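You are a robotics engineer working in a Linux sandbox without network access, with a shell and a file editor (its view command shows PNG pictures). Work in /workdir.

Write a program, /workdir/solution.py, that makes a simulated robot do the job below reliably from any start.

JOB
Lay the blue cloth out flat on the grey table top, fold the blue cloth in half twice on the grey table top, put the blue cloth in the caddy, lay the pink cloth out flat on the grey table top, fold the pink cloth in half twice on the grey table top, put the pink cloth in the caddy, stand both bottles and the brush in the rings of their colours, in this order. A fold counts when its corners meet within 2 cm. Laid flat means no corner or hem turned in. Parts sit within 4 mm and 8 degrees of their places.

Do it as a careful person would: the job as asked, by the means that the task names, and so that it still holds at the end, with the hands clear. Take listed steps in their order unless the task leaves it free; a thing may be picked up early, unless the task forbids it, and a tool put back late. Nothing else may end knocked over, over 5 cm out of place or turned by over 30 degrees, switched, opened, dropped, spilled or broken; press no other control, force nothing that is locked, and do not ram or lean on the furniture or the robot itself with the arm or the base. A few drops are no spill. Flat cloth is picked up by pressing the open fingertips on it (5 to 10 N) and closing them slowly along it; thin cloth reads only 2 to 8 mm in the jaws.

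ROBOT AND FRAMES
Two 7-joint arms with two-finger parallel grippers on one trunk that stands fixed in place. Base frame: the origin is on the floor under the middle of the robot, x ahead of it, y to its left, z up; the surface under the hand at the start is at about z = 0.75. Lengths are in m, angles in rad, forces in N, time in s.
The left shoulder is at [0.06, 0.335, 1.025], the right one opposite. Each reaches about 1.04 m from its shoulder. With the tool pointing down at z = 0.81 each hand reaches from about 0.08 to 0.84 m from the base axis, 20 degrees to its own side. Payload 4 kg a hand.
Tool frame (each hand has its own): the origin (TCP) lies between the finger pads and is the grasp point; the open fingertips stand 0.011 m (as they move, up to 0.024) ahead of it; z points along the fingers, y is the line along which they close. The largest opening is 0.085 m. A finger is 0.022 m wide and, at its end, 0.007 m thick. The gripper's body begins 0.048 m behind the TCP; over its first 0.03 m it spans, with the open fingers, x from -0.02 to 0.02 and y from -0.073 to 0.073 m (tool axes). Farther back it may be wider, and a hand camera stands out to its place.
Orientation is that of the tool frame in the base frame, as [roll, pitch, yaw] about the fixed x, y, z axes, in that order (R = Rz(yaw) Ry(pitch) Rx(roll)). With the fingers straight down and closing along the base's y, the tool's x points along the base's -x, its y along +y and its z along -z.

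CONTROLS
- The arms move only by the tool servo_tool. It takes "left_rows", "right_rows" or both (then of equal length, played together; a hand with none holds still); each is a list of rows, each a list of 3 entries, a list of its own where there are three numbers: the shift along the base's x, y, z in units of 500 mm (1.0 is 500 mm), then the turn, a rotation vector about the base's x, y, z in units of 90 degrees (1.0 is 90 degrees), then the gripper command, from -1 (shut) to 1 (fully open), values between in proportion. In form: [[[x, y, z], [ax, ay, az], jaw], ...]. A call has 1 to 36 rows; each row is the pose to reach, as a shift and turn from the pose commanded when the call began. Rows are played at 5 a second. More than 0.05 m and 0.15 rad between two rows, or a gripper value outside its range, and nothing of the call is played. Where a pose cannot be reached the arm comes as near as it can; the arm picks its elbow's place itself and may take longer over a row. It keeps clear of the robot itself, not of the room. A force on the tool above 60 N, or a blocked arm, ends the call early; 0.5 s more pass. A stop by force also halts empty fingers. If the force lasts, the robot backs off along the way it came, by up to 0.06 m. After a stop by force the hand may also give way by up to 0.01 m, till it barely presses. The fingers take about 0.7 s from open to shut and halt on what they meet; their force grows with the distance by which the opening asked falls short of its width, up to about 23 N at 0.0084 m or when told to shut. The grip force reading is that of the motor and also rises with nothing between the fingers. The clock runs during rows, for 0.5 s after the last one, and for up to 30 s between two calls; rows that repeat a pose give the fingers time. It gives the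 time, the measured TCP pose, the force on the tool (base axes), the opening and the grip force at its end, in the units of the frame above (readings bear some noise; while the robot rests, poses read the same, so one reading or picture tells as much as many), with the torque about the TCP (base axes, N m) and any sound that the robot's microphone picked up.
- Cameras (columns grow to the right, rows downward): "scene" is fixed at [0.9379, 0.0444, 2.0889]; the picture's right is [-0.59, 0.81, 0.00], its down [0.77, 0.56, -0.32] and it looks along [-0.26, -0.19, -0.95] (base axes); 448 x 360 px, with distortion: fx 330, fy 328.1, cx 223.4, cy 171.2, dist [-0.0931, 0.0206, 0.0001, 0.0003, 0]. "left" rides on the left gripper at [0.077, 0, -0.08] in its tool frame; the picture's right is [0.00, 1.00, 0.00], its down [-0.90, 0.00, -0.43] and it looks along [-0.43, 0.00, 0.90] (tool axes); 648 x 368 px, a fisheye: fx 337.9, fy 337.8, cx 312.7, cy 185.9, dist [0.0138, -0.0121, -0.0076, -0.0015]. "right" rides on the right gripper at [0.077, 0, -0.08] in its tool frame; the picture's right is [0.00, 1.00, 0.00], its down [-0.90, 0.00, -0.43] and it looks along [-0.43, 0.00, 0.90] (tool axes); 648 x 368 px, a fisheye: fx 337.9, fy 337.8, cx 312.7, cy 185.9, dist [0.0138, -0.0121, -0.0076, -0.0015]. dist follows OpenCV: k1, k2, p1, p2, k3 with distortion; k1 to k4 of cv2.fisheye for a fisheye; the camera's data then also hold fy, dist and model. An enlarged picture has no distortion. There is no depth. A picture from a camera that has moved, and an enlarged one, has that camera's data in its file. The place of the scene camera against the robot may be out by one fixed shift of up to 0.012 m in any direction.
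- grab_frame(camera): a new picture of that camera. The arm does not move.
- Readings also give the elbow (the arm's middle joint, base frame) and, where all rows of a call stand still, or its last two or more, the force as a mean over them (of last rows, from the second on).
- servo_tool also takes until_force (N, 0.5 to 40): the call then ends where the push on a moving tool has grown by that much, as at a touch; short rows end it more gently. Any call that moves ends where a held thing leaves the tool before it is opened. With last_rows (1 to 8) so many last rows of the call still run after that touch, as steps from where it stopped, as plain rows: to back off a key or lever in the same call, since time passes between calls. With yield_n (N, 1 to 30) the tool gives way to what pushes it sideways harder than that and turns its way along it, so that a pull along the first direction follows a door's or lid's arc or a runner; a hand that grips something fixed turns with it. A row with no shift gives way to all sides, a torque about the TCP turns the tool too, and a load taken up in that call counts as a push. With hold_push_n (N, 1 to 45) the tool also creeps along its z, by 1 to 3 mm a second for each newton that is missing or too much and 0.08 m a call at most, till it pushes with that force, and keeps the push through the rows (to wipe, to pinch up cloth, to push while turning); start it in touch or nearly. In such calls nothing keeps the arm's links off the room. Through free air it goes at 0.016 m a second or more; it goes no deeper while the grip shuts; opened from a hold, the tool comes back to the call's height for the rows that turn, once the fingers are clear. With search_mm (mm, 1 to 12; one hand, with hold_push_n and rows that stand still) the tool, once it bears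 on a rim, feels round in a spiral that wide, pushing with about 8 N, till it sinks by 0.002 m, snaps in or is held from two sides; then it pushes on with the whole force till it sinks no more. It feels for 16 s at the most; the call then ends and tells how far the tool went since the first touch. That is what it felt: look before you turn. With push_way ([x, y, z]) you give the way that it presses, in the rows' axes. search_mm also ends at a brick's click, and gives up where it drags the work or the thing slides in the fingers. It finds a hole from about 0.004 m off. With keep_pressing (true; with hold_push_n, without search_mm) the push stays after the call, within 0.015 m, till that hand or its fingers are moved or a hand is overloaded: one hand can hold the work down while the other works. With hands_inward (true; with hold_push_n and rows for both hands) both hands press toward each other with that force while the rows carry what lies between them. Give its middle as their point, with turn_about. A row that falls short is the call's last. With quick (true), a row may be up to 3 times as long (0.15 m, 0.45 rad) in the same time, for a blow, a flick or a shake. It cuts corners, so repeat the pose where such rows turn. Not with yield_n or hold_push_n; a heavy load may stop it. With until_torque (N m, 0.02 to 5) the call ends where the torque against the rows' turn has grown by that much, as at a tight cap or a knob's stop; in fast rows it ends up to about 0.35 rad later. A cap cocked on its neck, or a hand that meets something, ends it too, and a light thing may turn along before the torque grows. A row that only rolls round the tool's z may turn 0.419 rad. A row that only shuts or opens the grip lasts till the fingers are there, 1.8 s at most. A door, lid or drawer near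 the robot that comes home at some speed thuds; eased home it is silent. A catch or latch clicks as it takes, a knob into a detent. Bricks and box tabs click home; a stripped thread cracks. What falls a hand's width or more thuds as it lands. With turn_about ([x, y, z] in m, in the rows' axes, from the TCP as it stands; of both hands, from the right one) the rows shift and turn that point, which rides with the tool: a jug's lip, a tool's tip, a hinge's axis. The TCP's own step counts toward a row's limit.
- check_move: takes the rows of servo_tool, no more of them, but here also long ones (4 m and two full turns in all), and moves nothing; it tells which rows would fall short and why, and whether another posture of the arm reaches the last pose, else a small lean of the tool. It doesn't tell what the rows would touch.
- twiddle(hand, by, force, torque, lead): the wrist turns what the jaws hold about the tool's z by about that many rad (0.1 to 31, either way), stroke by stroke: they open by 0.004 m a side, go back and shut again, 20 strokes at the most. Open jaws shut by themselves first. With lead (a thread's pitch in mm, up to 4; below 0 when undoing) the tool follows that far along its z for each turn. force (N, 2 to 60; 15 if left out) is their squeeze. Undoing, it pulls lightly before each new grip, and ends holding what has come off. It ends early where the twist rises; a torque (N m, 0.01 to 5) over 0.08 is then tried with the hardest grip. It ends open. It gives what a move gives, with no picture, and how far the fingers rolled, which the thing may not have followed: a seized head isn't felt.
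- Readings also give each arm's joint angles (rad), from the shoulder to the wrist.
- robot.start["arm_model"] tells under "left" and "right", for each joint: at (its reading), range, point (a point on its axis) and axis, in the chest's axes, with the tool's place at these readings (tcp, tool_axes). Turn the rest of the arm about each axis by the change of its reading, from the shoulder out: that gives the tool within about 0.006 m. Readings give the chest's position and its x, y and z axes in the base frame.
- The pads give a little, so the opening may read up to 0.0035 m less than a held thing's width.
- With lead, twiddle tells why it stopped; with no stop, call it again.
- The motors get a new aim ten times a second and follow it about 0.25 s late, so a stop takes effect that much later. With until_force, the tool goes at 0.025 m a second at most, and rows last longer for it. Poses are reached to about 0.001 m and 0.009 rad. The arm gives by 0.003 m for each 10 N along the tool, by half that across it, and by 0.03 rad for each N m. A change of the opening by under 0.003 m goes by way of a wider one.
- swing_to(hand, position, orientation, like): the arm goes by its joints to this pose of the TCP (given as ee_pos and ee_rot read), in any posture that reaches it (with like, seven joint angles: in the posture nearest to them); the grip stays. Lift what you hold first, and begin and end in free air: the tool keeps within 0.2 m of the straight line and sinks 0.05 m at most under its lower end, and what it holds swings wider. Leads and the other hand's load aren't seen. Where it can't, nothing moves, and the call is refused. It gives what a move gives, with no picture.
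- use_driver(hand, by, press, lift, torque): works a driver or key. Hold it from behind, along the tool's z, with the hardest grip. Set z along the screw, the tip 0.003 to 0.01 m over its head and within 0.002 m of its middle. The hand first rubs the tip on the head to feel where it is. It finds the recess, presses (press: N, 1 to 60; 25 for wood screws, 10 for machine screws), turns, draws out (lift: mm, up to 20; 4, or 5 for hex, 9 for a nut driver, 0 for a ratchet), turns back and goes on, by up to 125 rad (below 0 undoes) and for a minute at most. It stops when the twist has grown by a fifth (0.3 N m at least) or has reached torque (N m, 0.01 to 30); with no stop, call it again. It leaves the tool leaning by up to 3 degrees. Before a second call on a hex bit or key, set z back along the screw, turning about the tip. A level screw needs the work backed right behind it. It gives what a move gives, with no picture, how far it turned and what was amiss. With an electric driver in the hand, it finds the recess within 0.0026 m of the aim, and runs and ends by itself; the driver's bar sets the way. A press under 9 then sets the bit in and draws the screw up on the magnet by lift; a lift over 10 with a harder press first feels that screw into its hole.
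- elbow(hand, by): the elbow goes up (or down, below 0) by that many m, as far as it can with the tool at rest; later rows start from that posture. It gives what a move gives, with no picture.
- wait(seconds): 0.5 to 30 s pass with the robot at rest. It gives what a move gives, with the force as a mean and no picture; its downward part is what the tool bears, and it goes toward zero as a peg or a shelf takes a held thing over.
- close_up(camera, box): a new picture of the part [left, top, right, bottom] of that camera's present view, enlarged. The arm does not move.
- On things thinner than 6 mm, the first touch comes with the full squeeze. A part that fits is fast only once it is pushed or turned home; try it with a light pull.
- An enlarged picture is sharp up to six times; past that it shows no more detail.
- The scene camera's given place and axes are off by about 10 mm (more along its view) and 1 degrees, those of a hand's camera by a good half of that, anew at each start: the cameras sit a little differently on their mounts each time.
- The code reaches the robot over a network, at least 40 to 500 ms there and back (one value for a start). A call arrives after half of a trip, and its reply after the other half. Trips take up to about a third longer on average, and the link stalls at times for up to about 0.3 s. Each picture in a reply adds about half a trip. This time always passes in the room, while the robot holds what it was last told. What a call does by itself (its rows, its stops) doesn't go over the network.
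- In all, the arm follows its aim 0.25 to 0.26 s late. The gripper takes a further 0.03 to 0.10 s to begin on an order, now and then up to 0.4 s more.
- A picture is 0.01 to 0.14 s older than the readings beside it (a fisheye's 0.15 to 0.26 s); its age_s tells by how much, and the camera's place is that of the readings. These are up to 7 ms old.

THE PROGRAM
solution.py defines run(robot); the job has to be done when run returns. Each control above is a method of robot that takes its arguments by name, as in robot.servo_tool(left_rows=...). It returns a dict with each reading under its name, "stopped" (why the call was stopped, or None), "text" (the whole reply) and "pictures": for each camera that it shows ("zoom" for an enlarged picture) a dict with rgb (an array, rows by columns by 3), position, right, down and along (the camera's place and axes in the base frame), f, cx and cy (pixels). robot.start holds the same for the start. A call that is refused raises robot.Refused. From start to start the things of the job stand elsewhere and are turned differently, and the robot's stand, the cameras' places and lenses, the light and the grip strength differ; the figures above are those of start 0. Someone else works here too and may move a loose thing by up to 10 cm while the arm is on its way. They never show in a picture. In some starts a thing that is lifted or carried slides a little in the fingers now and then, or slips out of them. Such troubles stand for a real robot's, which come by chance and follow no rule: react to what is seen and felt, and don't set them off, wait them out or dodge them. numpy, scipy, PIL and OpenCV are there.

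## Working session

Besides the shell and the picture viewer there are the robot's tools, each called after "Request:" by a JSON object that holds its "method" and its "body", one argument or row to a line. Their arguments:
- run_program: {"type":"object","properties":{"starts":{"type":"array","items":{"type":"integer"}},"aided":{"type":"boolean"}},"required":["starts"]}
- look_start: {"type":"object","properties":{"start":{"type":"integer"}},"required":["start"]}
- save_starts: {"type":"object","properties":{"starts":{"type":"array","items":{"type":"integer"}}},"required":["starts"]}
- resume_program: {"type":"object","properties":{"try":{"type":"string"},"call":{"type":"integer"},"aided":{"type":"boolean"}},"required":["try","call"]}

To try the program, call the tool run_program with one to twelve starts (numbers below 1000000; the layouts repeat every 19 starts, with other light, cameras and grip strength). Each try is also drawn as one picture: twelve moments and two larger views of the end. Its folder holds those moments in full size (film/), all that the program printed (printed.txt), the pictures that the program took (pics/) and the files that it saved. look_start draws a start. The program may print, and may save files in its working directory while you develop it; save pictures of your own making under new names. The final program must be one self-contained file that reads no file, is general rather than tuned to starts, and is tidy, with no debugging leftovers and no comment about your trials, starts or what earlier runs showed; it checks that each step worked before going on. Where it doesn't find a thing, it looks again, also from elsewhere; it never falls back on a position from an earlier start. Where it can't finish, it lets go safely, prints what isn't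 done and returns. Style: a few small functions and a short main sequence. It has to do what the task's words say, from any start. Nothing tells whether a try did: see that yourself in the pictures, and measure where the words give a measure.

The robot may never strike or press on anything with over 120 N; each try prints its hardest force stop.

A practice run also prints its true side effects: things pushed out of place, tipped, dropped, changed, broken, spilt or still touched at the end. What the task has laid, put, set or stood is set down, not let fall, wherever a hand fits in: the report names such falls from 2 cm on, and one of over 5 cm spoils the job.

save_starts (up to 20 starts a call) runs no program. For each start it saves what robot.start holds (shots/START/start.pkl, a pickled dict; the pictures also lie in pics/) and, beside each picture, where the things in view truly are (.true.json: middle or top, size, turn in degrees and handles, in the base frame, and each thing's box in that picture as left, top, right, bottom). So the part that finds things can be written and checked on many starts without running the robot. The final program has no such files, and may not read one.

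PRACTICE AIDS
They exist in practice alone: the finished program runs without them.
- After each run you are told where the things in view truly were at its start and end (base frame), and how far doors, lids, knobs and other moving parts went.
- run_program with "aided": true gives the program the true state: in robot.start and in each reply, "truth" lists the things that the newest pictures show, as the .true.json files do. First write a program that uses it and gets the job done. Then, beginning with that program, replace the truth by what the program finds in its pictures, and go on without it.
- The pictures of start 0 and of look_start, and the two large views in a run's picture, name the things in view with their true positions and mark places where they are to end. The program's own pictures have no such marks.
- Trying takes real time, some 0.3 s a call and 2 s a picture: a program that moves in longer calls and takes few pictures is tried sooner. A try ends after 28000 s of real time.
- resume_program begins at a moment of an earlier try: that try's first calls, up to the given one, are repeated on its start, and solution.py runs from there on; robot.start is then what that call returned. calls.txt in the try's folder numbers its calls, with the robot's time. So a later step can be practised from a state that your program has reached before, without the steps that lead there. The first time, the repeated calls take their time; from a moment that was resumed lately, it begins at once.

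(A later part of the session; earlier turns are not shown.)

```bash
cd /workdir && sed -n 1,520p solution.py
```

```text
"""Flattens, folds and stows two cloths, then stands two bottles and a brush in their rings.

A pose is [x, y, z of the shut fingertips, yaw, tip toward x, tip toward y, opening], its angles in degrees.
"""
import itertools
import re
from collections import namedtuple
from contextlib import suppress

import cv2
import numpy as np
from scipy.ndimage import gaussian_filter1d, minimum_filter1d
from scipy.optimize import least_squares, minimize
from scipy.spatial.transform import Rotation

TABLE = 0.75
OPEN = 0.085
HANDS = ("left", "right")
SIDE = {"left": 1, "right": -1}
OTHER = {"left": "right", "right": "left", "blue": "pink", "pink": "blue"}
SHOULDER = {hand: np.array([0.06, 0.335 * SIDE[hand], 1.025]) for hand in HANDS}
ARM_LENGTH, FOLDED_ARM, HAND_LENGTH, FINGERTIP, FINGER = 0.715, 0.255, 0.334, 0.024, 0.022
X, Y, Z = np.eye(3)
# Side offset and yaw of a resting hand. A high yaw keeps the left elbow in, clear of the wall.
REST = {"left": (0.23, 250), "right": (-0.3, -150)}
BRISK = dict(speed=0.35, spin=16, quick=True)


class Unfinished(Exception):
    """A step of the job could not be done."""


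# ---------------------------------------------------------------- geometry

def norm(v):
    return np.linalg.norm(v, axis=-1)


def unit(v):
    return np.asarray(v, float) / (norm(v)[..., None] + 1e-12)


def across(v):
    return np.array([-v[1], v[0]])


def heading(degrees):
    return np.array([np.cos(np.radians(degrees)), np.sin(np.radians(degrees))])


def bearing(v):
    return np.degrees(np.arctan2(v[1], v[0]))


def rotated(v, degrees):
    return norm(v) * heading(bearing(v) + degrees)


def nearest(angle, to, period=360):
    return to + (angle - to + period / 2) % period - period / 2


def at(xy, height):
    return np.array([xy[0], xy[1], TABLE + height])


def attitude(yaw, tip_x=0.0, tip_y=0.0):
    """Fingers down, then tipped; at yaw 0 they close along y and the camera is on the robot's side."""
    return (Rotation.from_rotvec([tip_y, -tip_x, 0], degrees=True)
            * Rotation.from_euler("ZY", [yaw, 180], degrees=True))


def make_pose(xy, height, yaw, tip=(0, 0), opening=0.0):
    return np.array([*at(xy, height), yaw, *tip, opening])


def changed(pose, shift=(0, 0), rise=0.0, tip=(0, 0), opening=None):
    return pose + [*shift, rise, 0, *tip, 0 if opening is None else opening - pose[6]]


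def outward(hand, xy):
    return unit(np.asarray(xy[:2]) - SHOULDER[hand][:2])


def behind(pose, distance):
    return pose[:3] - distance * attitude(*pose[3:6]).apply(Z)


def stretch(hand, pose):
    return norm(behind(pose, HAND_LENGTH) - SHOULDER[hand])


def in_reach(hand, pose):
    return FOLDED_ARM < stretch(hand, pose) < ARM_LENGTH


def reaching(hand, pose):
    """The pose with the fingers tipped away from the shoulder as far as it takes to reach it."""
    poses = [changed(pose, tip=tip * outward(hand, pose)) for tip in range(0, 70, 3)]
    return next((pose for pose in poses if stretch(hand, pose) < ARM_LENGTH), poses[-1])


def handy(hand, xy, yaw):
    """A yaw that closes the fingers as nearly that way as the wrist allows with the elbow kept in."""
    most = 320 + SIDE[hand] * bearing(outward(hand, xy))
    return SIDE[hand] * np.clip(nearest(SIDE[hand] * yaw, (205 + most) / 2, 180), 205, most)


# ---------------------------------------------------------------- the robot

class Rig:
    """The robot, with the commanded pose of each hand and the measured error of each camera mount."""

    def __init__(self, robot):
        self.robot, self.reply = robot, robot.start
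        self.pose, self.mount, self.last_picture, self.caddy_wall = {}, {}, None, None
        self.slip = 0.0  # how far the held part has slid down
        self.between = self.reply["left_ee_pos"][1] - REST["left"][0]
        for hand in HANDS:
            yaw = SIDE[hand] * (160 - np.degrees(self.reply[hand + "_joint angles"][6]))
            self.read_pose(hand, yaw, min(OPEN, self.width(hand)))

    def width(self, hand):
        return self.reply[hand + "_width"]

    def measured(self, hand):
        turn = Rotation.from_euler("xyz", self.reply[hand + "_ee_rot"])
        return self.reply[hand + "_ee_pos"] + FINGERTIP * turn.apply(Z), turn

    def read_pose(self, hand, near_yaw, opening):
        place, turn = self.measured(hand)
        fingers = turn.apply(Z)
        tip = unit(fingers[:2]) * np.degrees(np.arccos(np.clip(-fingers[2], -1, 1)))
        yaw = bearing((attitude(0) * attitude(0, *tip).inv() * turn).apply(-X))
        self.pose[hand] = np.array([*place, nearest(yaw, near_yaw), *tip, opening])

    def miss(self, hand, pose):
        """How far the hand is from a pose, a turn counted over a lever of 0.13 m."""
        place, turn = self.measured(hand)
        return max(norm(place - pose[:3]), 0.13 * (turn * attitude(*pose[3:6]).inv()).magnitude())

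    def rows(self, paths):
        def row(start, pose):
            turn = (attitude(*pose[3:6]) * attitude(*start[3:6]).inv()).as_rotvec()
            shift, jaw = behind(pose, FINGERTIP) - behind(start, FINGERTIP), np.clip(2 * pose[6] / OPEN - 1, -1, 1)
            return [(shift / 0.5).tolist(), (turn / (np.pi / 2)).tolist(), float(jaw)]
        return {hand + "_rows": [row(self.pose[hand], pose) for pose in path] for hand, path in paths.items()}

    def sampled(self, paths, speed, spin):
        paths = {hand: np.vstack([self.pose[hand], *path]) for hand, path in paths.items()}
        legs = np.array([np.diff(path, axis=0) for path in paths.values()])
        counts = np.maximum(norm(legs[..., :3]) * 5 / speed, norm(legs[..., 3:6]) / spin).max(axis=0)
        knots = np.r_[0, np.cumsum(np.maximum(1, np.ceil(counts)))]
        return {hand: np.array([np.interp(np.arange(1, knots[-1] + 1), knots, c) for c in path.T]).T
                for hand, path in paths.items()}

    def move(self, paths, speed=0.22, spin=7, **options):
        """Takes one hand or both through their lists of poses; tells whether they arrived.

        Fingers that press on cloth go on if some of it slips from between them."""
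        paths = self.sampled(paths, speed, spin)
        self.reply = self.robot.servo_tool(**self.rows({hand: path[:36] for hand, path in paths.items()}), **options)
        stop = self.reply["stopped"] or ""
        for hand, path in paths.items():
            self.pose[hand] = last = path[:36][-1]
            settled = speed <= 0.1 or f"{hand} hand" in self.reply["text"]
            if stop or self.miss(hand, last) > (0.0018 if settled else 0.008):
                self.read_pose(hand, last[3], last[6])
        slip = "hold_push_n" in options and re.search(r"row (\d+).*left the tool", stop)
        if stop and not slip:
            return False
        remains = {hand: path[int(slip[1]) if slip else 36:] for hand, path in paths.items()}
        if any(map(len, remains.values())):
            return self.move(remains, speed, spin, **options)
        return all(self.miss(hand, path[-1]) < 0.012 for hand, path in paths.items())

    def wait(self, seconds):
        self.reply = self.robot.wait(seconds=seconds)

    def raise_elbow(self, hand):
        with suppress(self.robot.Refused):
            self.reply = self.robot.elbow(hand=hand, by=0.15)

    def picture(self, camera, box=None):
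        reply = self.robot.close_up(camera=camera, box=box) if box else self.robot.grab_frame(camera=camera)
        self.last_picture = remounted(reply["pictures"]["zoom" if box else camera], self.mount.get(camera, np.zeros(6)))
        return self.last_picture


def rest_pose(rig, hand):
    return make_pose((0.52, rig.between + REST[hand][0]), 0.26, REST[hand][1], opening=OPEN)


def travel(rig, goals, height=0.12):
    """Takes hands up, over and down to their goals, and a hand with none to rest; tells whether they arrived."""
    resting = [h for h in HANDS if h not in goals and rig.miss(h, rest_pose(rig, h)) > 0.02]
    ends = {h: goals.get(h, rest_pose(rig, h)) for h in HANDS}

    def above(hand, poses):
        pose, gap = poses[hand], (poses[hand] - poses[OTHER[hand]])[:2]
        return reaching(hand, changed(pose, unit(gap) * max(0, 0.2 - norm(gap)) / 2, max(0, TABLE + height - pose[2])))
    paths = {h: [above(h, rig.pose), above(h, ends), ends[h]] for h in [*goals, *resting]}
    if paths:
        rig.move(paths, **BRISK)
    for hand in resting:
        if has_wandered(rig, hand):
            straighten(rig, hand)
    return all(rig.miss(hand, goal) < 0.012 for hand, goal in goals.items())


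def has_wandered(rig, hand):
    """Whether a resting arm has lost its plain posture."""
    joints, most = rig.reply[hand + "_joint angles"], 1.4 if hand == "left" else 0.7
    return rig.miss(hand, rest_pose(rig, hand)) > 0.02 or joints[1] < 0.1 or not -0.6 < joints[2] < most


def straighten(rig, hand):
    """Swings a resting arm back to its plain posture."""
    pose = rest_pose(rig, hand)
    with suppress(rig.robot.Refused):
        rig.reply = rig.robot.swing_to(hand=hand, position=behind(pose, FINGERTIP).tolist(),
                                       orientation=attitude(*pose[3:6]).as_euler("xyz").tolist(),
                                       like=[0.3, 0.4, 0.1, 1.4, 0, 1.35, float(np.radians(160 - abs(pose[3])))])
    rig.read_pose(hand, pose[3], rig.pose[hand][6])


# ---------------------------------------------------------------- cameras

CAMERA_ON_TOOL = np.array([0.077, 0.0, -0.08 - FINGERTIP])
WIDE, NARROW = [130, 30, 496, 230], [170, 20, 456, 240]
LEFT_VIEW = dict(yaw=180, slant=(-5, 14), distance=0.36)
# Hue, its tolerance and the least saturation, in OpenCV's units.
COLOURS = {"blue": (106, 9, 95), "pink": (169, 9, 50), "pale teal": (87, 10, 42),
           "teal": (87, 8, 75), "red": (1, 5, 85), "yellow": (23, 7, 100)}


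def axes(pic):
    return np.array([pic["right"], pic["down"], pic["along"]])


def remounted(pic, error):
    """The picture with its camera shifted and turned by the error of the mount."""
    right, down, along = Rotation.from_rotvec(error[3:]).as_matrix().T @ axes(pic)
    return dict(pic, position=pic["position"] + error[:3] @ axes(pic), right=right, down=down, along=along)


def lens(pic):
    matrix = np.array([[pic["f"], 0, pic["cx"]], [0, pic.get("fy", pic["f"]), pic["cy"]], [0, 0, 1]])
    return cv2.fisheye if pic.get("model") == "fisheye" else cv2, matrix, np.array(pic.get("dist", [0.0] * 4))


def rays(pic, pixels):
    model, matrix, dist = lens(pic)
    flat = model.undistortPoints(np.asarray(pixels, float).reshape(-1, 1, 2), matrix, dist).reshape(-1, 2)
    return unit(flat @ axes(pic)[:2] + pic["along"])


def on_plane(pic, pixels, height):
    way = rays(pic, pixels)
    return (pic["position"] + way * (TABLE + height - pic["position"][2]) / np.minimum(way[:, 2:], -0.01))[:, :2]


def pixels_of(pic, points):
    """Where points are in a picture that has no distortion."""
    seen = (points - pic["position"]) @ axes(pic).T
    return pic["f"] * seen[..., :2] / np.maximum(seen[..., 2:], 0.01) + [pic["cx"], pic["cy"]]


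def colour_mask(pic, colour):
    """Pixels of that colour, after the cast that the grey things show is taken out."""
    rgb = cv2.GaussianBlur(pic["rgb"], (0, 0), 0.8)
    grey = cv2.inRange(cv2.cvtColor(rgb, cv2.COLOR_RGB2HSV), (0, 0, 50), (180, 80, 245))
    cast = np.array(cv2.mean(rgb, grey)[:3]) + 1
    hsv = cv2.cvtColor((rgb * (cast.min() / cast)).astype(np.uint8), cv2.COLOR_RGB2HSV).astype(int)
    hue, tolerance, saturation = COLOURS[colour]
    near = np.abs((hsv[..., 0] - hue + 90) % 180 - 90) <= tolerance
    return (near & (hsv[..., 1] >= saturation) & (hsv[..., 2] >= 18)).astype(np.uint8)


def view(rig, hand, xy, distance=0.42, yaw=90, slant=(0, 0), box=WIDE):
    """A hand camera's picture of a place on the table, from as nearly above as the arm reaches."""
    def pose(extra):
        tip = slant + extra * outward(hand, xy) - 15 * heading(yaw * SIDE[hand])
        gaze = attitude(yaw * SIDE[hand], *tip).apply(CAMERA_ON_TOOL + distance * np.array([-0.259, 0, 0.966]))
        return np.array([*(at(xy, 0) - gaze), yaw * SIDE[hand], *tip, OPEN])
    poses = [pose(extra) for extra in range(0, 46, 3)]
    goal = next((p for p in poses if stretch(hand, p) < ARM_LENGTH), poses[-1])
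    travel(rig, {hand: goal})
    rig.wait(0.5)
    return rig.picture(hand, box)


def outlooks(rig, xy):
    """The hands' pictures of the table round xy, from one place after another."""
    for shift in ((0, 0), (0, -0.15), (-0.15, 0), (0.15, 0), (0, 0.3), (0, 0.6)):
        spot = np.add(xy, np.multiply(shift, (1, np.sign(rig.between - xy[1]))))
        yield view(rig, "left", spot, **LEFT_VIEW) if spot[1] > rig.between + 0.1 else view(rig, "right", spot)


def features(pic):
    grey = cv2.createCLAHE(4.0, (8, 8)).apply(cv2.cvtColor(pic["rgb"], cv2.COLOR_RGB2GRAY))
    points, codes = cv2.SIFT_create(4000, contrastThreshold=0.01).detectAndCompute(grey, None)
    return np.array([point.pt for point in points]), codes


def matches(first, second):
    pairs = [a for a, b in cv2.BFMatcher().knnMatch(first[1], second[1], 2) if a.distance < 0.75 * b.distance]
    return first[0][[m.queryIdx for m in pairs]], second[0][[m.trainIdx for m in pairs]]


def calibrate(rig, hand, xy):
    """Finds the mount error with which four views of the cloth's weave at xy agree."""
    yaws = (30, 80, 130, 200) if hand == "right" else (290, 255, 215, 175)
    views = zip((0.3, 0.24, 0.36, 0.27), yaws, ((20, 0), (0, -10 * SIDE[hand]), (0, 0), (-8, 0)))
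    pics = [view(rig, hand, xy, *style, NARROW) for style in views]
    found = [features(pic) for pic in pics]
    pairs = [(i, j, *matches(found[i], found[j])) for i, j in itertools.combinations(range(len(pics)), 2)]

    def gaps(error):
        true = [remounted(pic, error) for pic in pics]
        return np.concatenate([0.05 * error] + [
            unit(np.cross(rays(true[i], a), rays(true[j], b))) @ (true[i]["position"] - true[j]["position"])
            for i, j, a, b in pairs if len(a)])
    error = np.zeros(6)
    for scale in (0.003, 0.0005):
        error = least_squares(gaps, error, loss="cauchy", f_scale=scale).x
    if np.sum(np.abs(gaps(error)) < 0.0005) > 100 and norm(error[:3]) < 0.035 and norm(error[3:]) < 0.05:
        rig.mount[hand] = error


# ---------------------------------------------------------------- seeing cloth

CLOTH = 0.26  # side of a cloth
STEP = 0.002  # spacing of the points of an outline
NEAR, FAR, RIGHT, LEFT = [3, 0], [2, 1], [0, 1], [2, 3]  # the sides of a box, the left hand's corner first


def area(outline):
    return cv2.contourArea(outline.astype(np.float32))


def middle(outline):
    return (outline.min(axis=0) + outline.max(axis=0)) / 2


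def depth_in(outline, xy):
    return cv2.pointPolygonTest(outline.astype(np.float32), (float(xy[0]), float(xy[1])), True)


def cloth_outline(pic, colour, height=0.003):
    """The cloth's outline on the table, anticlockwise, and whether all of it is in the picture."""
    mask = cv2.morphologyEx(colour_mask(pic, colour), cv2.MORPH_CLOSE, np.ones((3, 3)))
    blobs = cv2.findContours(mask, cv2.RETR_EXTERNAL, cv2.CHAIN_APPROX_NONE)[0]
    if not blobs:
        return None, False
    pixels = max(blobs, key=cv2.contourArea)[:, 0]
    points = on_plane(pic, gaussian_filter1d(pixels.astype(float), 1.0, axis=0, mode="wrap"), height)
    if area(points) < 0.003:
        return None, False
    run = np.r_[0, np.cumsum(norm(np.diff(points, axis=0)))]
    outline = np.array([np.interp(np.arange(0, run[-1], STEP), run, c) for c in points.T]).T
    return outline, pixels.min() > 0 and (pixels < np.array(mask.shape[::-1]) - 1).all()


def locate_cloth(rig, colour):
    """Roughly where the cloth lies, by the scene camera or else by looking about with the hands."""
    travel(rig, {})
    for pic in itertools.chain([rig.picture("scene")], outlooks(rig, (0.55, rig.between + 0.25))):
        outline, _ = cloth_outline(pic, colour, 0.015)
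        if outline is not None:
            return middle(outline)
    raise Unfinished(f"the {colour} cloth is not to be seen")


def see_cloth(rig, colour, xy, hand="right"):
    """The outline of the cloth, which is expected near xy."""
    for _ in range(4):
        outline, whole = cloth_outline(view(rig, hand, xy, **(LEFT_VIEW if hand == "left" else {})), colour)
        if whole and norm(middle(outline) - xy) < 0.08:
            return outline
        xy = locate_cloth(rig, colour) if outline is None else middle(outline)
    raise Unfinished(f"there is no clear view of the {colour} cloth")


def tips(outline):
    """The outline's tips: the index, the likeness to a corner (0 to 1) and the way into the cloth."""
    def angles(reach):
        back, ahead = (np.roll(outline, k, axis=0) - outline for k in (reach, -reach))
        return (bearing(back.T) - bearing(ahead.T)) % 360
    fine, plain, broad = angles(4), angles(9), angles(22)
    found = np.flatnonzero((plain == minimum_filter1d(plain, 17, mode="wrap")) & (plain < 145))
    unlike = (np.maximum(0, fine - 105) / 35) ** 2 + ((plain - 88) / 40) ** 2 + ((broad - 88) / 35) ** 2
    into = unit(gaussian_filter1d(outline, 10, axis=0, mode="wrap") - outline)
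    return [(i, 1 / (1 + unlike[i]), into[i]) for i in found]


def fit_box(outline):
    """Corners of the four straight sides that fit the outline: near right, far right, far left, near left."""
    centre, size, angle = cv2.minAreaRect(outline.astype(np.float32))
    ways = [heading(nearest(angle, 0, 90) + turn) for turn in (180, 270, 0, 90)]
    lines = []
    for way in ways:
        out, along = (outline - centre) @ way, (outline - centre) @ across(way)
        side = (out > 0) & (np.abs(along) < 0.8 * np.abs(along).max())
        if side.sum() < 2:
            side = out > 0
        dx, dy, x, y = cv2.fitLine(outline[side].astype(np.float32) * 1000, cv2.DIST_L1, 0, 0.01, 0.001).ravel()
        lines.append(np.cross([x / 1000, y / 1000, 1], [dx, dy, 0]))
    meets = np.cross(lines, np.roll(lines, -1, axis=0))
    return meets[:, :2] / (meets[:, 2:] + 1e-12)


def box_faults(outline, box):
    """The length of each side, the gap at each corner, and the outline's largest stray from the box."""
    sides = norm(box - np.roll(box, -1, axis=0))
    gaps = np.array([norm(outline - corner).min() for corner in box])
    return sides, gaps, max(abs(depth_in(box, point)) for point in outline)


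def bluntness(outline, way):
    """How much the outline's tip in that direction falls short of a square corner."""
    offsets = outline - outline[np.argmax(outline @ way)]
    back, aside = -offsets @ way, offsets @ across(way)
    flanks = [(back > 0.008) & (back < 0.022) & (sign * aside > 0) for sign in (1, -1)]
    return np.mean([np.mean((np.abs(aside) - back)[flank]) for flank in flanks if flank.any()])


def shading(pic, box, i):
    """How much darker than its surroundings the cloth is, from a corner of its box inward in steps of half a mm."""
    grid = box[i] + np.indices((130, 130)).T @ unit(box[[i - 1, i - 3]] - box[i]) / 2000
    pixels = pixels_of(pic, np.insert(grid, 2, TABLE + 0.003, axis=2)).astype(np.float32)
    light = np.log(cv2.remap(pic["rgb"], pixels, None, cv2.INTER_LINEAR).sum(axis=2) + 10.0)
    return cv2.GaussianBlur(light, (0, 0), 3.7) - cv2.GaussianBlur(light, (0, 0), 1.2)


def darkest_line(shade, length, angles):
    lines = [cv2.ellipse(np.zeros((41, 41)), (20, 20), (length // 2, 0), angle, 0, 360, 1) for angle in angles]
    return max(cv2.filter2D(shade, -1, line / line.sum(), borderType=cv2.BORDER_CONSTANT).max() for line in lines)


def parting(pic, outline, i):
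    """How far the layers part at a corner of a folded cloth, 1 being too far: by a notch, a hem set back or an ear."""
    box = fit_box(outline)
    shade = shading(pic, box, i)
    signs = (norm(outline - box[i]).min() / 0.007, darkest_line(shade[29:, 29:], 40, range(0, 180, 6)) / 0.038,
             darkest_line(shade[6:70, 6:70], 28, range(115, 156, 5)) / 0.11)
    return max(signs)


# ---------------------------------------------------------------- handling cloth

ROOM = 0.16  # from the middle of the cloth's place to where the fingers would come too near the caddy
PINCH = 0.05  # opening with which a pinch begins
SHUTTING = np.array([1, 1, *np.linspace(1, 0, 8), 0])


def holders(rig):
    """The hands that are shut on cloth."""
    return [hand for hand in HANDS if rig.pose[hand][6] == 0 and rig.width(hand) > 0.0008]


def leaning(xy, yaw, back, lean, opening=0.0):
    """Fingertips on the table at xy, the wrist leaning toward `back`."""
    return make_pose(xy, 0.011 * abs(np.sin(np.radians(lean))), yaw, -lean * back, opening)


def grip_pose(hand, xy, back, leans):
    """A pinch at xy that closes across `back`, with the first of the leans that the arm reaches."""
    yaw = handy(hand, xy, bearing(back))
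    poses = [leaning(xy, yaw, heading(nearest(yaw, bearing(back), 180)), lean, PINCH) for lean in leans]
    return next((pose for pose in poses if in_reach(hand, pose)), None)


def pinch_spot(outline, tip, way):
    """Where to pinch near a tip, closing across `way`, so that the inner finger stands on cloth."""
    offsets = np.arange(-0.07, 0.071, STEP)
    for inset in (0.018, 0.024, 0.03, 0.036, 0.042):
        on = [s for s in offsets if depth_in(outline, tip + inset * way + s * across(way)) > 0]
        if len(on) * STEP > 0.038:
            break
    if not on:
        return tip + 0.02 * unit(middle(outline) - tip)
    offset = on[0] + 0.009 if abs(on[0]) < abs(on[-1]) else on[-1] - 0.009
    return tip + inset * way + offset * across(way)


def pair_poses(rig, outline, pair):
    """Pinches at a pair of tips, the wrists leaning apart, or None if the hands cannot."""
    way = unit(pair[0] - pair[1])
    spots = [pinch_spot(outline, tip, -SIDE[hand] * way) for hand, tip in zip(HANDS, pair)]
    gap = norm(spots[0] - spots[1])
    leans = [*np.arange(np.interp(gap, (0.09, 0.16), (12, 4)), 32, 4), *([0, -6, -12] if gap > 0.19 else [])]
    poses = {hand: grip_pose(hand, xy, SIDE[hand] * way, leans) for hand, xy in zip(HANDS, spots)}
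    feasible = way[1] > 0.55 and spots[1][1] > rig.between - ROOM and all(pose is not None for pose in poses.values())
    return poses if feasible else None


def drawn_back(opening):
    """How far open fingertips stand behind shut ones."""
    return 0.013 * (max(0, opening - 0.015) / 0.07) ** 2


def gather(rig, paths, shift=(0, 0)):
    """Presses the open fingertips down and shuts them along these poses; gives the hands that then hold cloth."""
    paths = {h: [changed(pose, rise=0.002 - drawn_back(pose[6])) for pose in path] for h, path in paths.items()}
    rig.move({h: path[:1] for h, path in paths.items()}, speed=0.05)
    rig.move({h: [changed(pose, rise=rig.pose[h][2] - path[0][2]) for pose in path] for h, path in paths.items()},
             hold_push_n=9)
    rig.move({h: [changed(rig.pose[h], shift, 0.02)] for h in paths}, speed=0.1)
    return holders(rig)


def approach(rig, poses):
    """Brings hands just above these poses, by way of their rest if they must; tells whether they got there."""
    goals = {hand: changed(pose, rise=0.03) for hand, pose in poses.items()}
    if travel(rig, goals):
        return True
    travel(rig, {})
    for hand in HANDS:
        straighten(rig, hand)
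```

```bash
cd /workdir && sed -n 520,1000p solution.py
```

```text
        straighten(rig, hand)
    return travel(rig, goals)


def pinch(rig, poses):
    if not approach(rig, poses):
        return []
    return gather(rig, {h: [changed(pose, opening=gap) for gap in PINCH * SHUTTING] for h, pose in poses.items()})


def withdraw(rig, hand):
    """Takes an empty hand away from the other one, which stays."""
    away = unit((rig.pose[hand] - rig.pose[OTHER[hand]])[:2])
    rig.move({hand: [reaching(hand, changed(rig.pose[hand], 0.06 * away, 0.06, opening=PINCH)),
                     changed(rest_pose(rig, hand), (0, 0.08 * SIDE[hand]))]}, **BRISK)


def let_go(rig, hands, way, opening=0.035, stroke=0.045, sink=0.0):
    """Opens away from the cloth and strokes the held hem out along `way` with the inner finger."""
    stations = ((0, 0), (0, 0), (stroke, -sink), (stroke, -sink), (stroke, 0.03))
    rig.move({h: [changed(rig.pose[h], (opening / 2 + shift) * way, rise, opening=opening) for shift, rise in stations]
              for h in hands}, speed=0.07)


def trail(rig, hand, start, end):
    """Lets the cloth hang from one hand, then draws it out on the table from start to end."""
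    way, yaw = unit(end - start), handy(hand, end, bearing(end - start) + 90)
    up = changed(rig.pose[hand], 0.25 * (start - rig.pose[hand][:2]), 0.22)
    top = make_pose(start, 0.37, yaw, 25 * outward(hand, start))
    if rig.move({hand: [reaching(hand, up), reaching(hand, top)]}, spin=12, quick=True):
        rig.move({hand: [reaching(hand, make_pose(end - 0.03 * way, 0.036, yaw)),
                         reaching(hand, make_pose(end, 0.009, yaw))]}, speed=0.18)
    let_go(rig, [hand], way)


def lay_down(rig, place):
    """Draws the cloth out at its place if a hand still holds it."""
    for hand in holders(rig)[:1]:
        withdraw(rig, OTHER[hand])
        trail(rig, hand, place + [0, 0.03 - 0.14 * SIDE[hand]], place + [0, 0.03 + 0.12 * SIDE[hand]])


def spread(rig, place, front):
    """Lifts the cloth with both hands, pulls it taut and draws it onto the table over the front edge."""
    top, far = (place[0] - 0.06, CLOTH + 0.03, 0), place[0] + CLOTH / 2

    def pose(hand, gap, lean, x, height, tip):
        y = place[1] + max(0, gap - 0.22) / 2 + SIDE[hand] * gap / 2
        return make_pose((x, y), height, 270 * SIDE[hand], (tip, -lean * SIDE[hand]))

    def path(hand, gap, stations):
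        leans = [lean for lean in range(8, 26, 2) if in_reach(hand, pose(hand, gap, lean, far + 0.04, 0.04, 0))]
        return [reaching(hand, pose(hand, gap, min(leans, default=26), *station)) for station in stations]

    def move(gap, *stations, **options):
        return rig.move({hand: path(hand, gap, stations) for hand in HANDS}, **options)

    def apart():
        return norm(rig.pose["left"][:2] - rig.pose["right"][:2])
    if move(apart(), (top[0], 0.22, 0), top):
        if apart() < 0.16:
            rig.wait(0.5)
        move(1.36 * CLOTH, top, speed=0.025, until_force=3)
    if len(holders(rig)) == 2 and move(apart() - 0.006, (front - 0.05, 0.27, -15), (front - 0.05, 0.18, -20),
                                       (far - 0.07, 0.026, 0), (far - 0.025, 0.006, 0), speed=0.15):
        let_go(rig, HANDS, X[:2])


def best_single(rig, colour, outline, hand, dice):
    """A pinch for one hand across the likeliest free corner, or else farther in, but never near the caddy's wall."""
    def free(xy):
        return xy[1] > rig.between - ROOM and (other is None or depth_in(other, xy) < -PINCH)

    centre, (other, _) = middle(outline), cloth_outline(rig.last_picture, OTHER[colour])
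    ranked = sorted(tips(outline), key=lambda tip: -tip[1] - 3 * norm(outline[tip[0]] - centre) - dice())
    corners = [(outline[i] + 0.03 * into, into) for i, _, into in ranked if free(outline[i])]
    inner = sorted([centre, *(centre + outline[::15]) / 2], key=lambda xy: dice() - 30 * depth_in(outline, xy))
    for xy, way in corners + [(xy, outward(hand, xy)) for xy in inner]:
        pose = grip_pose(hand, xy, -way if way @ outward(hand, xy) > 0 else way, range(0, 25, 4))
        if pose is not None and abs(depth_in(rig.caddy_wall, xy)) > 0.045:
            return {hand: pose}
    return None


def likely_pairs(outline, last, dice):
    """Pairs of tips, left one first, ranked as neighbouring corners other than those held last."""
    choices, found = [], sorted(tips(outline), key=lambda tip: -outline[tip[0], 1])
    for (i, first, _), (j, second, _) in itertools.combinations(found, 2):
        gap, abreast = norm(outline[i] - outline[j]), unit(outline[i] - outline[j])[1]
        if gap > 0.14:
            straight = gap / (STEP * min((j - i) % len(outline), (i - j) % len(outline)))
            again = sum(norm(last - outline[k]).min() < 0.06 for k in (i, j)) if len(last) else 0
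            choices.append((first + second + 2 * straight + 1 / (1 + ((gap - 0.25) / 0.05) ** 2)
                            + 0.25 * abreast - (0, 0.2, 1.5)[again] + dice(), outline[[i, j]]))
    return [pair for _, pair in sorted(choices, key=lambda choice: -choice[0])]


def pick_cloth(rig, colour, chance=0.0):
    """Pinches the cloth where it lies, the elbow kept up and away from the wall; gives the hand that holds it."""
    random = np.random.default_rng(int(rig.reply["time"]))
    xy = locate_cloth(rig, colour)
    hand = "left" if xy[1] > rig.between - ROOM else "right"
    for attempt in range(6):
        rig.raise_elbow(hand)
        outline = see_cloth(rig, colour, xy, hand)
        xy = middle(outline)
        poses = best_single(rig, colour, outline, hand, lambda: random.normal(0, chance + 0.2 * attempt))
        rig.raise_elbow(hand)
        if poses and pinch(rig, poses):
            return hand
    raise Unfinished(f"the {colour} cloth could not be picked up")


# ---------------------------------------------------------------- taking and laying an edge

JUT = 0.009  # how far an edge juts over the table's front when it is taken
FLAP = 0.021  # an edge swept in over this width stands up between the fingers without doubling over
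INSET = 0.016  # from a corner to the middle of the fingers
HOVER = 0.02  # height at which the fingers let an edge go
SCOOP = {"left": 20, "right": 28}  # greatest tilt with which a hand reaches under an edge


def feel_front(rig):
    """Where the table's front edge is, by touching it from the robot's side."""
    for y in (-0.06, 0.02):
        start = make_pose((0.22, y), -0.012, 0)
        if approach(rig, {"right": start}):
            rig.move({"right": [start, changed(start, (0.3, 0))]}, until_force=4)
            rig.move({"right": [rig.pose["right"]] * 10}, hold_push_n=7, push_way=X.tolist())
            edge, push = rig.measured("right")[0][0] + FINGER / 2, -rig.reply["right_wrist_force"][0]
            rig.move({"right": [changed(rig.pose["right"], (-0.01, 0), rise) for rise in (0, 0.04)]})
            if push > 3:
                return edge
    raise Unfinished("the table's edge is not to be felt")


def ahead(corners):
    """The way across the edge between these corners, away from the robot."""
    return across(unit(corners[1] - corners[0]))


def spanning(goals, corners):
    """The two goals, drawn together or apart till the corners span them."""
    return goals.mean(axis=0) + (goals - goals.mean(axis=0)) * norm(corners[0] - corners[1]) / norm(goals[0] - goals[1])


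def edge_grips(corners):
    """For each hand a pose on the edge between the corners, a little in from its own one."""
    way, gap = unit(corners[0] - corners[1]), norm(corners[0] - corners[1])
    lean = np.interp(gap, (0.13, 0.2), (10, 2))
    return {h: leaning(corner - INSET * SIDE[h] * way, nearest(bearing(way), 270 * SIDE[h], 180), SIDE[h] * way, lean)
            for h, corner in zip(HANDS, corners)}


def sweep(hand, clamp, way, depth, front):
    """Poses in which the inner finger stays on the cloth while the outer one turns its edge up.

    The hand rocks on the inner finger: the outer one begins below the table top, lifts the hem and passes above."""
    def pose(span, tilt, lean):
        opening = span * heading(tilt)[0]
        shift, sink = opening / 2 * heading(tilt)
        rise, tip = FINGER / 2 * heading(lean)[1] - sink, tilt * way + [0, lean * SIDE[hand]]
        return changed(clamp, -shift * way, rise, tip, opening)

    def roomy(tilt, lean):
        start = pose(depth + 0.014, tilt, lean)
        return stretch(hand, start) > FOLDED_ARM and behind(start, HAND_LENGTH)[0] > 0.163

    postures = [(tilt, 0) for tilt in range(SCOOP[hand], 10, -1)] + [(10, lean) for lean in range(40)]
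    scoop, lean = next((posture for posture in postures if roomy(*posture)), (10, 0))
    ledge = np.clip(clamp[0] - front, 0.012, depth)
    stages = (depth + 0.014, ledge + 0.011, ledge + 0.002, ledge - 0.001, 0), (scoop, scoop, 9, -12, 0)
    return [pose(*(np.interp(row, (1, 6, 12, 16, 18), values) for values in stages), lean) for row in range(20)]


def approach_edge(rig, poses):
    """Brings hands just above poses near the robot, the right elbow kept from swinging back."""
    travel(rig, {h: changed(pose, (0.05, 0), 0.1) for h, pose in poses.items()}, height=0.08)
    if rig.reply["right_elbow"][0] < SHOULDER["right"][0]:
        rig.raise_elbow("right")
    return approach(rig, poses)


def take_edge(rig, grips, way, front, flap=FLAP):
    """Sweeps a flap of an edge into the fingers, or a little more where it must; tells whether they hold it."""
    for depth in (flap, flap + 0.004, flap + 0.01):
        paths = {h: sweep(h, changed(grip, depth * way), way, depth, front) for h, grip in grips.items()}
        if depth == flap and not approach_edge(rig, {h: path[0] for h, path in paths.items()}):
            break
        held = gather(rig, paths, 0.012 * way)
        grips = {h: grip for h, grip in grips.items() if h not in held}
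        if not grips:
            return True
    return False


def lay_poses(goals, fall):
    """Where the hands must hold an edge that falls that far ahead of them, for its corners to land on the goals."""
    return {h: changed(grip, -fall * ahead(goals), HOVER) for h, grip in edge_grips(goals).items()}


def carry_edge(rig, paths):
    """Takes both hands along these poses; tells whether they kept the edge."""
    arrived = rig.move({h: [reaching(h, pose) for pose in path] for h, path in paths.items()}, speed=0.12)
    return arrived and len(holders(rig)) == 2


def lay(rig, paths, way):
    """Carries the held edge along these poses and lets it fall along `way`; tells whether both hands kept it."""
    kept = carry_edge(rig, paths)
    if kept:
        let_go(rig, HANDS, way, opening=0.05, stroke=0.025, sink=0.008)
    return kept


# ---------------------------------------------------------------- flattening

EAR = 0.0055  # a corner that is blunter than this is turned in


def best_hem(outline, dice):
    """The turn that brings the likeliest whole hem toward the robot, or None unless the cloth lies nearly open."""
    box = fit_box(outline)
    sides, gaps, _ = box_faults(outline, box)
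    hems = []
    for i, bother in enumerate((0.012, 0.016, 0.012, 0)):
        ends = [i, (i + 1) % 4]
        bow = max(abs(depth_in(outline, xy)) for xy in np.linspace(*box[ends], 11)[2:-2])
        if abs(sides[i] - CLOTH) < 0.016 and gaps[ends].max() < 0.024 and bow < 0.006:
            flaws = gaps[ends].sum() + abs(sides[i] - CLOTH) + bother + 0.03 * dice()
            hems.append((flaws, 90 - bearing(box[i] - box[ends[1]])))
    return nearest(min(hems)[1], 0) if hems and area(outline) > 0.75 * CLOTH ** 2 else None


def stroke_corner(rig, box, i, length, height):
    """Strokes a corner of the cloth outward and presses it down."""
    hand, way = HANDS[int(i < 2)], unit(unit(box[i] - box[i - 1]) + unit(box[i] - box[i - 3]))
    start, end = (reaching(hand, make_pose(box[i] - along * way, height, handy(hand, box[i], bearing(way) + 90)))
                  for along in (length, 0.003))
    if end[1] > rig.between - ROOM - 0.012 and approach(rig, {hand: start}):
        rig.move({hand: [start, end]}, speed=0.05)
        rig.move({hand: [rig.pose[hand]] * 15}, hold_push_n=6)


def stroke_corners(rig, outline):
    """Strokes open the corners of an open cloth that are turned in; tells whether there were any."""
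    box = fit_box(outline)
    sides, gaps, _ = box_faults(outline, box)
    lies_open = np.abs(sides - CLOTH).max() < 0.025
    turned = np.flatnonzero(lies_open & (gaps < 0.035) & ((gaps > 0.01) | (ears(outline) > EAR)))
    for i in turned:
        stroke_corner(rig, box, i, 0.025 + 2 * gaps[i], 0.003)
    return len(turned) > 0


def twirl(rig, colour, xy, goal, turn):
    """Presses the open fingertips on the cloth at xy, turns it and slides it to the goal; gives its outline then."""
    yaw = min(-80, bearing(outward("right", goal)) - 200 + abs(turn) / 2) - abs(turn) / 2
    drag(rig, {"right": [reaching("right", make_pose(spot, 0.003 - drawn_back(OPEN), yaw + angle / 2, opening=OPEN))
                         for spot, angle in ((xy, -turn), ((xy + goal) / 2, turn), (goal, turn))]})
    return see_cloth(rig, colour, goal)


def drag(rig, paths):
    """Presses lightly on the cloth at the first poses and draws it along the others."""
    starts = {h: path[0] for h, path in paths.items()}
    if approach(rig, starts) and rig.move({h: [start] for h, start in starts.items()}, speed=0.05):
        rig.move(paths, speed=0.05, hold_push_n=4)
        rig.move({h: [changed(rig.pose[h], rise=0.03)] for h in paths}, speed=0.1)


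def ears(outline):
    """The bluntness of each corner."""
    box = fit_box(outline)
    return np.array([bluntness(outline, way) for way in unit(box - box.mean(axis=0))])


def is_flat(outline, ear):
    """Whether the outline is the whole square, with no hem or corner turned in."""
    sides, gaps, stray = box_faults(outline, fit_box(outline))
    return np.abs(sides - CLOTH).max() < 0.011 and max(*gaps, stray) < 0.01 and ears(outline).max() < ear


def slide(rig, box, side, goal):
    """Presses the open fingertips on the cloth, turns that side toward the robot and slides its middle to the goal."""
    turn, inward = nearest(90 - bearing(box[side[0]] - box[side[1]]), 0), 0.065 * ahead(box[NEAR])
    pivot = box[NEAR].mean(axis=0) + inward

    def turned(pose, angle):
        xy, tip = pivot + rotated(pose[:2] - pivot, angle), rotated(pose[4:6], angle)
        return np.r_[xy, pose[2], pose[3] + angle, tip, pose[6]]

    starts = {h: changed(grip, inward, 0.003 - drawn_back(0.075), opening=0.075)
              for h, grip in edge_grips(box[NEAR]).items()}
    starts["right"][3] += 180 * (turn < -45)
    shift = goal - turned(make_pose(box[side].mean(axis=0), 0, 0), turn)[:2]
    early, shares = min(0, shift[0] + 0.02) * X[:2], np.linspace(0, 1, 2 + int(abs(turn) / 5))
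    paths = {h: [changed(turned(starts[h], share * turn), share * early) for share in shares] for h in HANDS}
    drag(rig, {h: [*path, changed(path[-1], shift - early)] for h, path in paths.items()})


def bring_to_edge(rig, colour, box, side, goal):
    """Slides the cloth till that side juts over the table's edge at the goal; gives its box then, or None.

    A jutting side droops and looks shorter than it is, so its place is reckoned from the far side."""
    width, depths = norm(box[side[0]] - box[side[1]]), norm(box[side] - box[np.subtract(side[::-1], 2)])
    for _ in range(3):
        slide(rig, box, side, goal)
        box, side = fit_box(see_cloth(rig, colour, goal + [depths.mean() / 2, 0])), NEAR
        hidden = depths - norm(box[NEAR] - box[FAR])
        if abs(norm(box[3] - box[0]) - width) > 0.015 or hidden.mean() > 0.02:
            break
        box[NEAR] -= np.clip(hidden.mean(), 0, 0.01) * ahead(box[NEAR])
        if np.abs(box[NEAR] - goal)[:, 0].max() < 0.0055:
            return box
    return None


def square_up(rig, colour, outline, place, front):
    """Lifts the cloth by its near hem and draws it onto the table over the front edge; tells whether that was done."""
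    stations = ((front + 0.1, 0.15, 0), (front + 0.12, 0.27, 0), (front - 0.05, 0.26, -20), (front - 0.05, 0.16, -20),
                (front + 0.1, 0.04, 0))
    missing = np.interp(box_faults(outline, fit_box(outline))[1][NEAR], (0.007, 0.025), (0, 0.025))
    box = bring_to_edge(rig, colour, fit_box(outline), NEAR, np.array([front - JUT, max(0, place[1] - 0.035)]))
    if box is None:
        return False
    corners = box[NEAR] + np.outer(missing * [-1, 1], Y[:2])
    ends = lay_poses(spanning(place + CLOTH / 2 * np.array([(1, 1), (1, -1)]), corners), FLAP)
    paths = {h: [*(changed(end, (x - end[0], 0), height - HOVER, (tip, 0)) for x, height, tip in stations), end]
             for h, end in ends.items()}
    return take_edge(rig, edge_grips(corners), ahead(corners), front) and lay(rig, paths, X[:2])


def shake_out(rig, colour, outline, place, front, last, dice):
    """Spreads the cloth by its likeliest corners, first turning them abreast; gives the places where it let them go."""
    pairs = likely_pairs(outline, last, dice)
    if pairs and not pair_poses(rig, outline, pairs[0]):
        turn = nearest(90 - bearing(pairs[0][0] - pairs[0][1]), 0, 180)
        expected = place + [0.02, 0] + [rotated(tip - middle(outline), turn) for tip in pairs[0]]
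        outline = twirl(rig, colour, middle(outline), place + [0.02, 0], turn)
        pairs = sorted(likely_pairs(outline, [], dice), key=lambda pair: norm(pair - expected).sum())
    feasible = filter(None, (pair_poses(rig, outline, pair) for pair in pairs))
    poses = next(feasible, None) or best_single(rig, colour, outline, "left", dice)
    if poses and len(pinch(rig, poses)) == 2:
        spread(rig, place, front)
        if not holders(rig):
            return np.array([rig.pose[h][:2] + [-0.022, 0.015 * SIDE[h]] for h in HANDS])
    return []


def cloth_at(rig, colour, place):
    """The outline of the cloth near its place, to which it is brought back if it lies on the caddy."""
    for _ in range(5):
        outline = see_cloth(rig, colour, place)
        if middle(outline)[1] > rig.between - ROOM:
            return outline
        pick_cloth(rig, colour, 0.2)
        lay_down(rig, place)
    raise Unfinished(f"the {colour} cloth could not be brought to its place")


def flatten(rig, colour, place, front):
    """Spreads the cloth by ever better corners, and at last by a hem; gives its box once it lies flat, or None.

    If it opens no farther, it is hung from one hand, to fall anew."""
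    def dice():
        return random.normal(0, min(0.3, 0.04 * attempt))

    random = np.random.default_rng(int(rig.reply["time"]))
    last, areas, hems, squared, near_misses = [], [], 0, False, 0
    for attempt in range(22):
        outline = cloth_at(rig, colour, place)
        if stroke_corners(rig, outline):
            outline = see_cloth(rig, colour, place)
        if squared and is_flat(outline, EAR + 0.0007 * near_misses):
            return fit_box(outline)
        turn, near_misses = best_hem(outline, dice) if hems < 4 else None, near_misses + squared
        areas.append(area(outline) / CLOTH ** 2)
        if turn is not None:
            if abs(turn) > 25:
                outline = twirl(rig, colour, middle(outline), place + [0.02, 0], turn)
            last, areas, hems, squared = [], [], hems + 1, square_up(rig, colour, outline, place, front)
        elif len(areas) < 4 or np.ptp(areas[-4:]) > 0.06:
            last, hems, squared = shake_out(rig, colour, outline, place, front, last, dice), 0, False
        else:
            last, areas = [], []
            pick_cloth(rig, colour, 0.2)
        lay_down(rig, place)
    return None


# ---------------------------------------------------------------- folding and stowing

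# The share of the way, and the rise, of a folding hand.
ARC = ((0.16, 0.05), (0.5, 0.075), (0.8, 0.052), (0.97, 0.028), (1, 0.016))


def side_below(rig, hand, colour, corner, way):
    """Both ends of the cloth's side below a folding hand: the far corner, expected at `corner`, and the fold."""
    def end(expected, outward):
        near = points[norm(points - expected) < 0.026]
        out = near @ (outward + SIDE[hand] * across(way))
        return near[out > out.max() - 0.001].mean(axis=0) if len(near) else expected

    pic = rig.picture(hand)
    mask = cv2.medianBlur(colour_mask(pic, colour), 3)
    rim = np.argwhere(cv2.morphologyEx(mask, cv2.MORPH_GRADIENT, np.ones((2, 2))))
    points = on_plane(pic, rim[:, ::-1], 0.003) if len(rim) else rim
    corner = end(corner, way)
    return corner, end(corner - (CLOTH / 2 + 0.005) * way, -way)


def fold(rig, colour, box, front, first):
    """Lays the near side, which juts over the table's edge, on the far one; tells whether the hands kept it.

    Where the lower half turns out short, the fingers hold more of the upper one, and stop earlier."""
    if not take_edge(rig, edge_grips(box[NEAR]), ahead(box[NEAR]), front):
        return False
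    fall, aside, least = (0.015, 0.002, 0.1245) if first else (0.023, 0.0, 0.118)
    far, way, ends = box[FAR], ahead(box[FAR]), lay_poses(spanning(box[FAR], box[NEAR]), fall + 0.028)
    paths = {h: [changed(start + share * (ends[h] - start), rise=rise) for share, rise in ARC]
             for h, start in rig.pose.items()}
    for _ in range(4):
        if not carry_edge(rig, paths):
            return False
        rig.wait(0.5)
        before = far
        far, bend = np.stack([side_below(rig, h, colour, corner, way) for h, corner in zip(HANDS, before)], axis=1)
        ends = lay_poses(spanning(far, box[NEAR]) + aside * across(way), fall)
        for h, lower_half, dragged in zip(HANDS, (far - bend) @ way, (far - before) @ way):
            spare = (ends[h] - rig.pose[h])[:2] @ way - max(0, 2 * (lower_half - least) - max(0, dragged) / 2)
            ends[h] = changed(ends[h], -max(0, spare) * way)
        if max(norm((ends[h] - rig.pose[h])[:3]) for h in HANDS) < 0.005:
            return lay(rig, {h: [ends[h]] for h in HANDS}, way)
        paths = {h: [changed(ends[h], -0.005 * way, 0.012), ends[h]] for h in HANDS}
    return lay(rig, paths, way)


def take_pack(rig, colour, box, front):
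    """Slides the folded cloth over the table's edge and takes it by its first fold; tells whether it is held."""
    side, x = LEFT, front - JUT - 0.001
    for _ in range(3):
        goal = np.array([x + norm(box[side].mean(axis=0) - box.mean(axis=0)), rig.between - 0.06])
        box = fit_box(twirl(rig, colour, box.mean(axis=0), goal, nearest(-bearing(ahead(box[side])), 0)))
        side, way = NEAR, ahead(box[NEAR])
        if np.abs(box[NEAR, 0] - x).max() < 0.0055:
            grip = make_pose(box[NEAR].mean(axis=0), 0, bearing(way) - 90)
            return take_edge(rig, {"right": grip}, way, front, FLAP + 0.001)
    return False


def stow(rig, caddy, along):
    """Turns the held cloth and draws it over the caddy's rim, to lie that far along the caddy."""
    start = rig.pose["right"][:2] + [0.012, 0]
    stations = ((0.16, 0.06, 10), (0.06, 0.055, 15), (-0.03, 0.035, 20), (-0.047, 0.014, 20))
    path = [*(make_pose(start + [0.085, 0] - 0.085 * heading(turn), 0.055, turn - 90) for turn in range(0, 91, 10)),
            *(make_pose(on_caddy(caddy, (along, side)), height, caddy[2], (0, tip)) for side, height, tip in stations)]
    if rig.move({"right": [reaching("right", pose) for pose in path]}, speed=0.1):
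        pose = changed(rig.pose["right"], (0, -0.006), opening=0.026)
        rig.move({"right": [pose, pose, pose, changed(pose, (0, -0.009), 0.02), changed(pose, rise=0.06)]}, speed=0.05)


def inspect_fold(rig, colour, xy, corners):
    """The box of the folded cloth near xy, and its worst fault, 1 being as much as a good fold may have."""
    size, tolerance = ((0.129, 0.265), 0.0105) if corners == FAR else ((0.134, 0.1345), 0.007)
    outline = see_cloth(rig, colour, xy)
    box = fit_box(outline)
    sides, _, stray = box_faults(outline, box)
    partings = [parting(rig.last_picture, outline, i) for i in corners]
    return box, max(np.abs(sides - np.tile(size, 2)).max() / tolerance, stray / 0.015, *partings)


def finish_fold(rig, colour, xy, first, leeway):
    """Strokes the corners of a fresh fold flat; gives the cloth's box if they then meet, else None."""
    corners = FAR if first else [1]
    box, fault = inspect_fold(rig, colour, xy, corners)
    for _ in range(2 if fault < 3 else 0):
        for i in corners:
            stroke_corner(rig, box, i, 0.04, 0.007 if first else 0.009)
        box, fault = inspect_fold(rig, colour, box.mean(axis=0), corners)
        if fault < leeway:
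```

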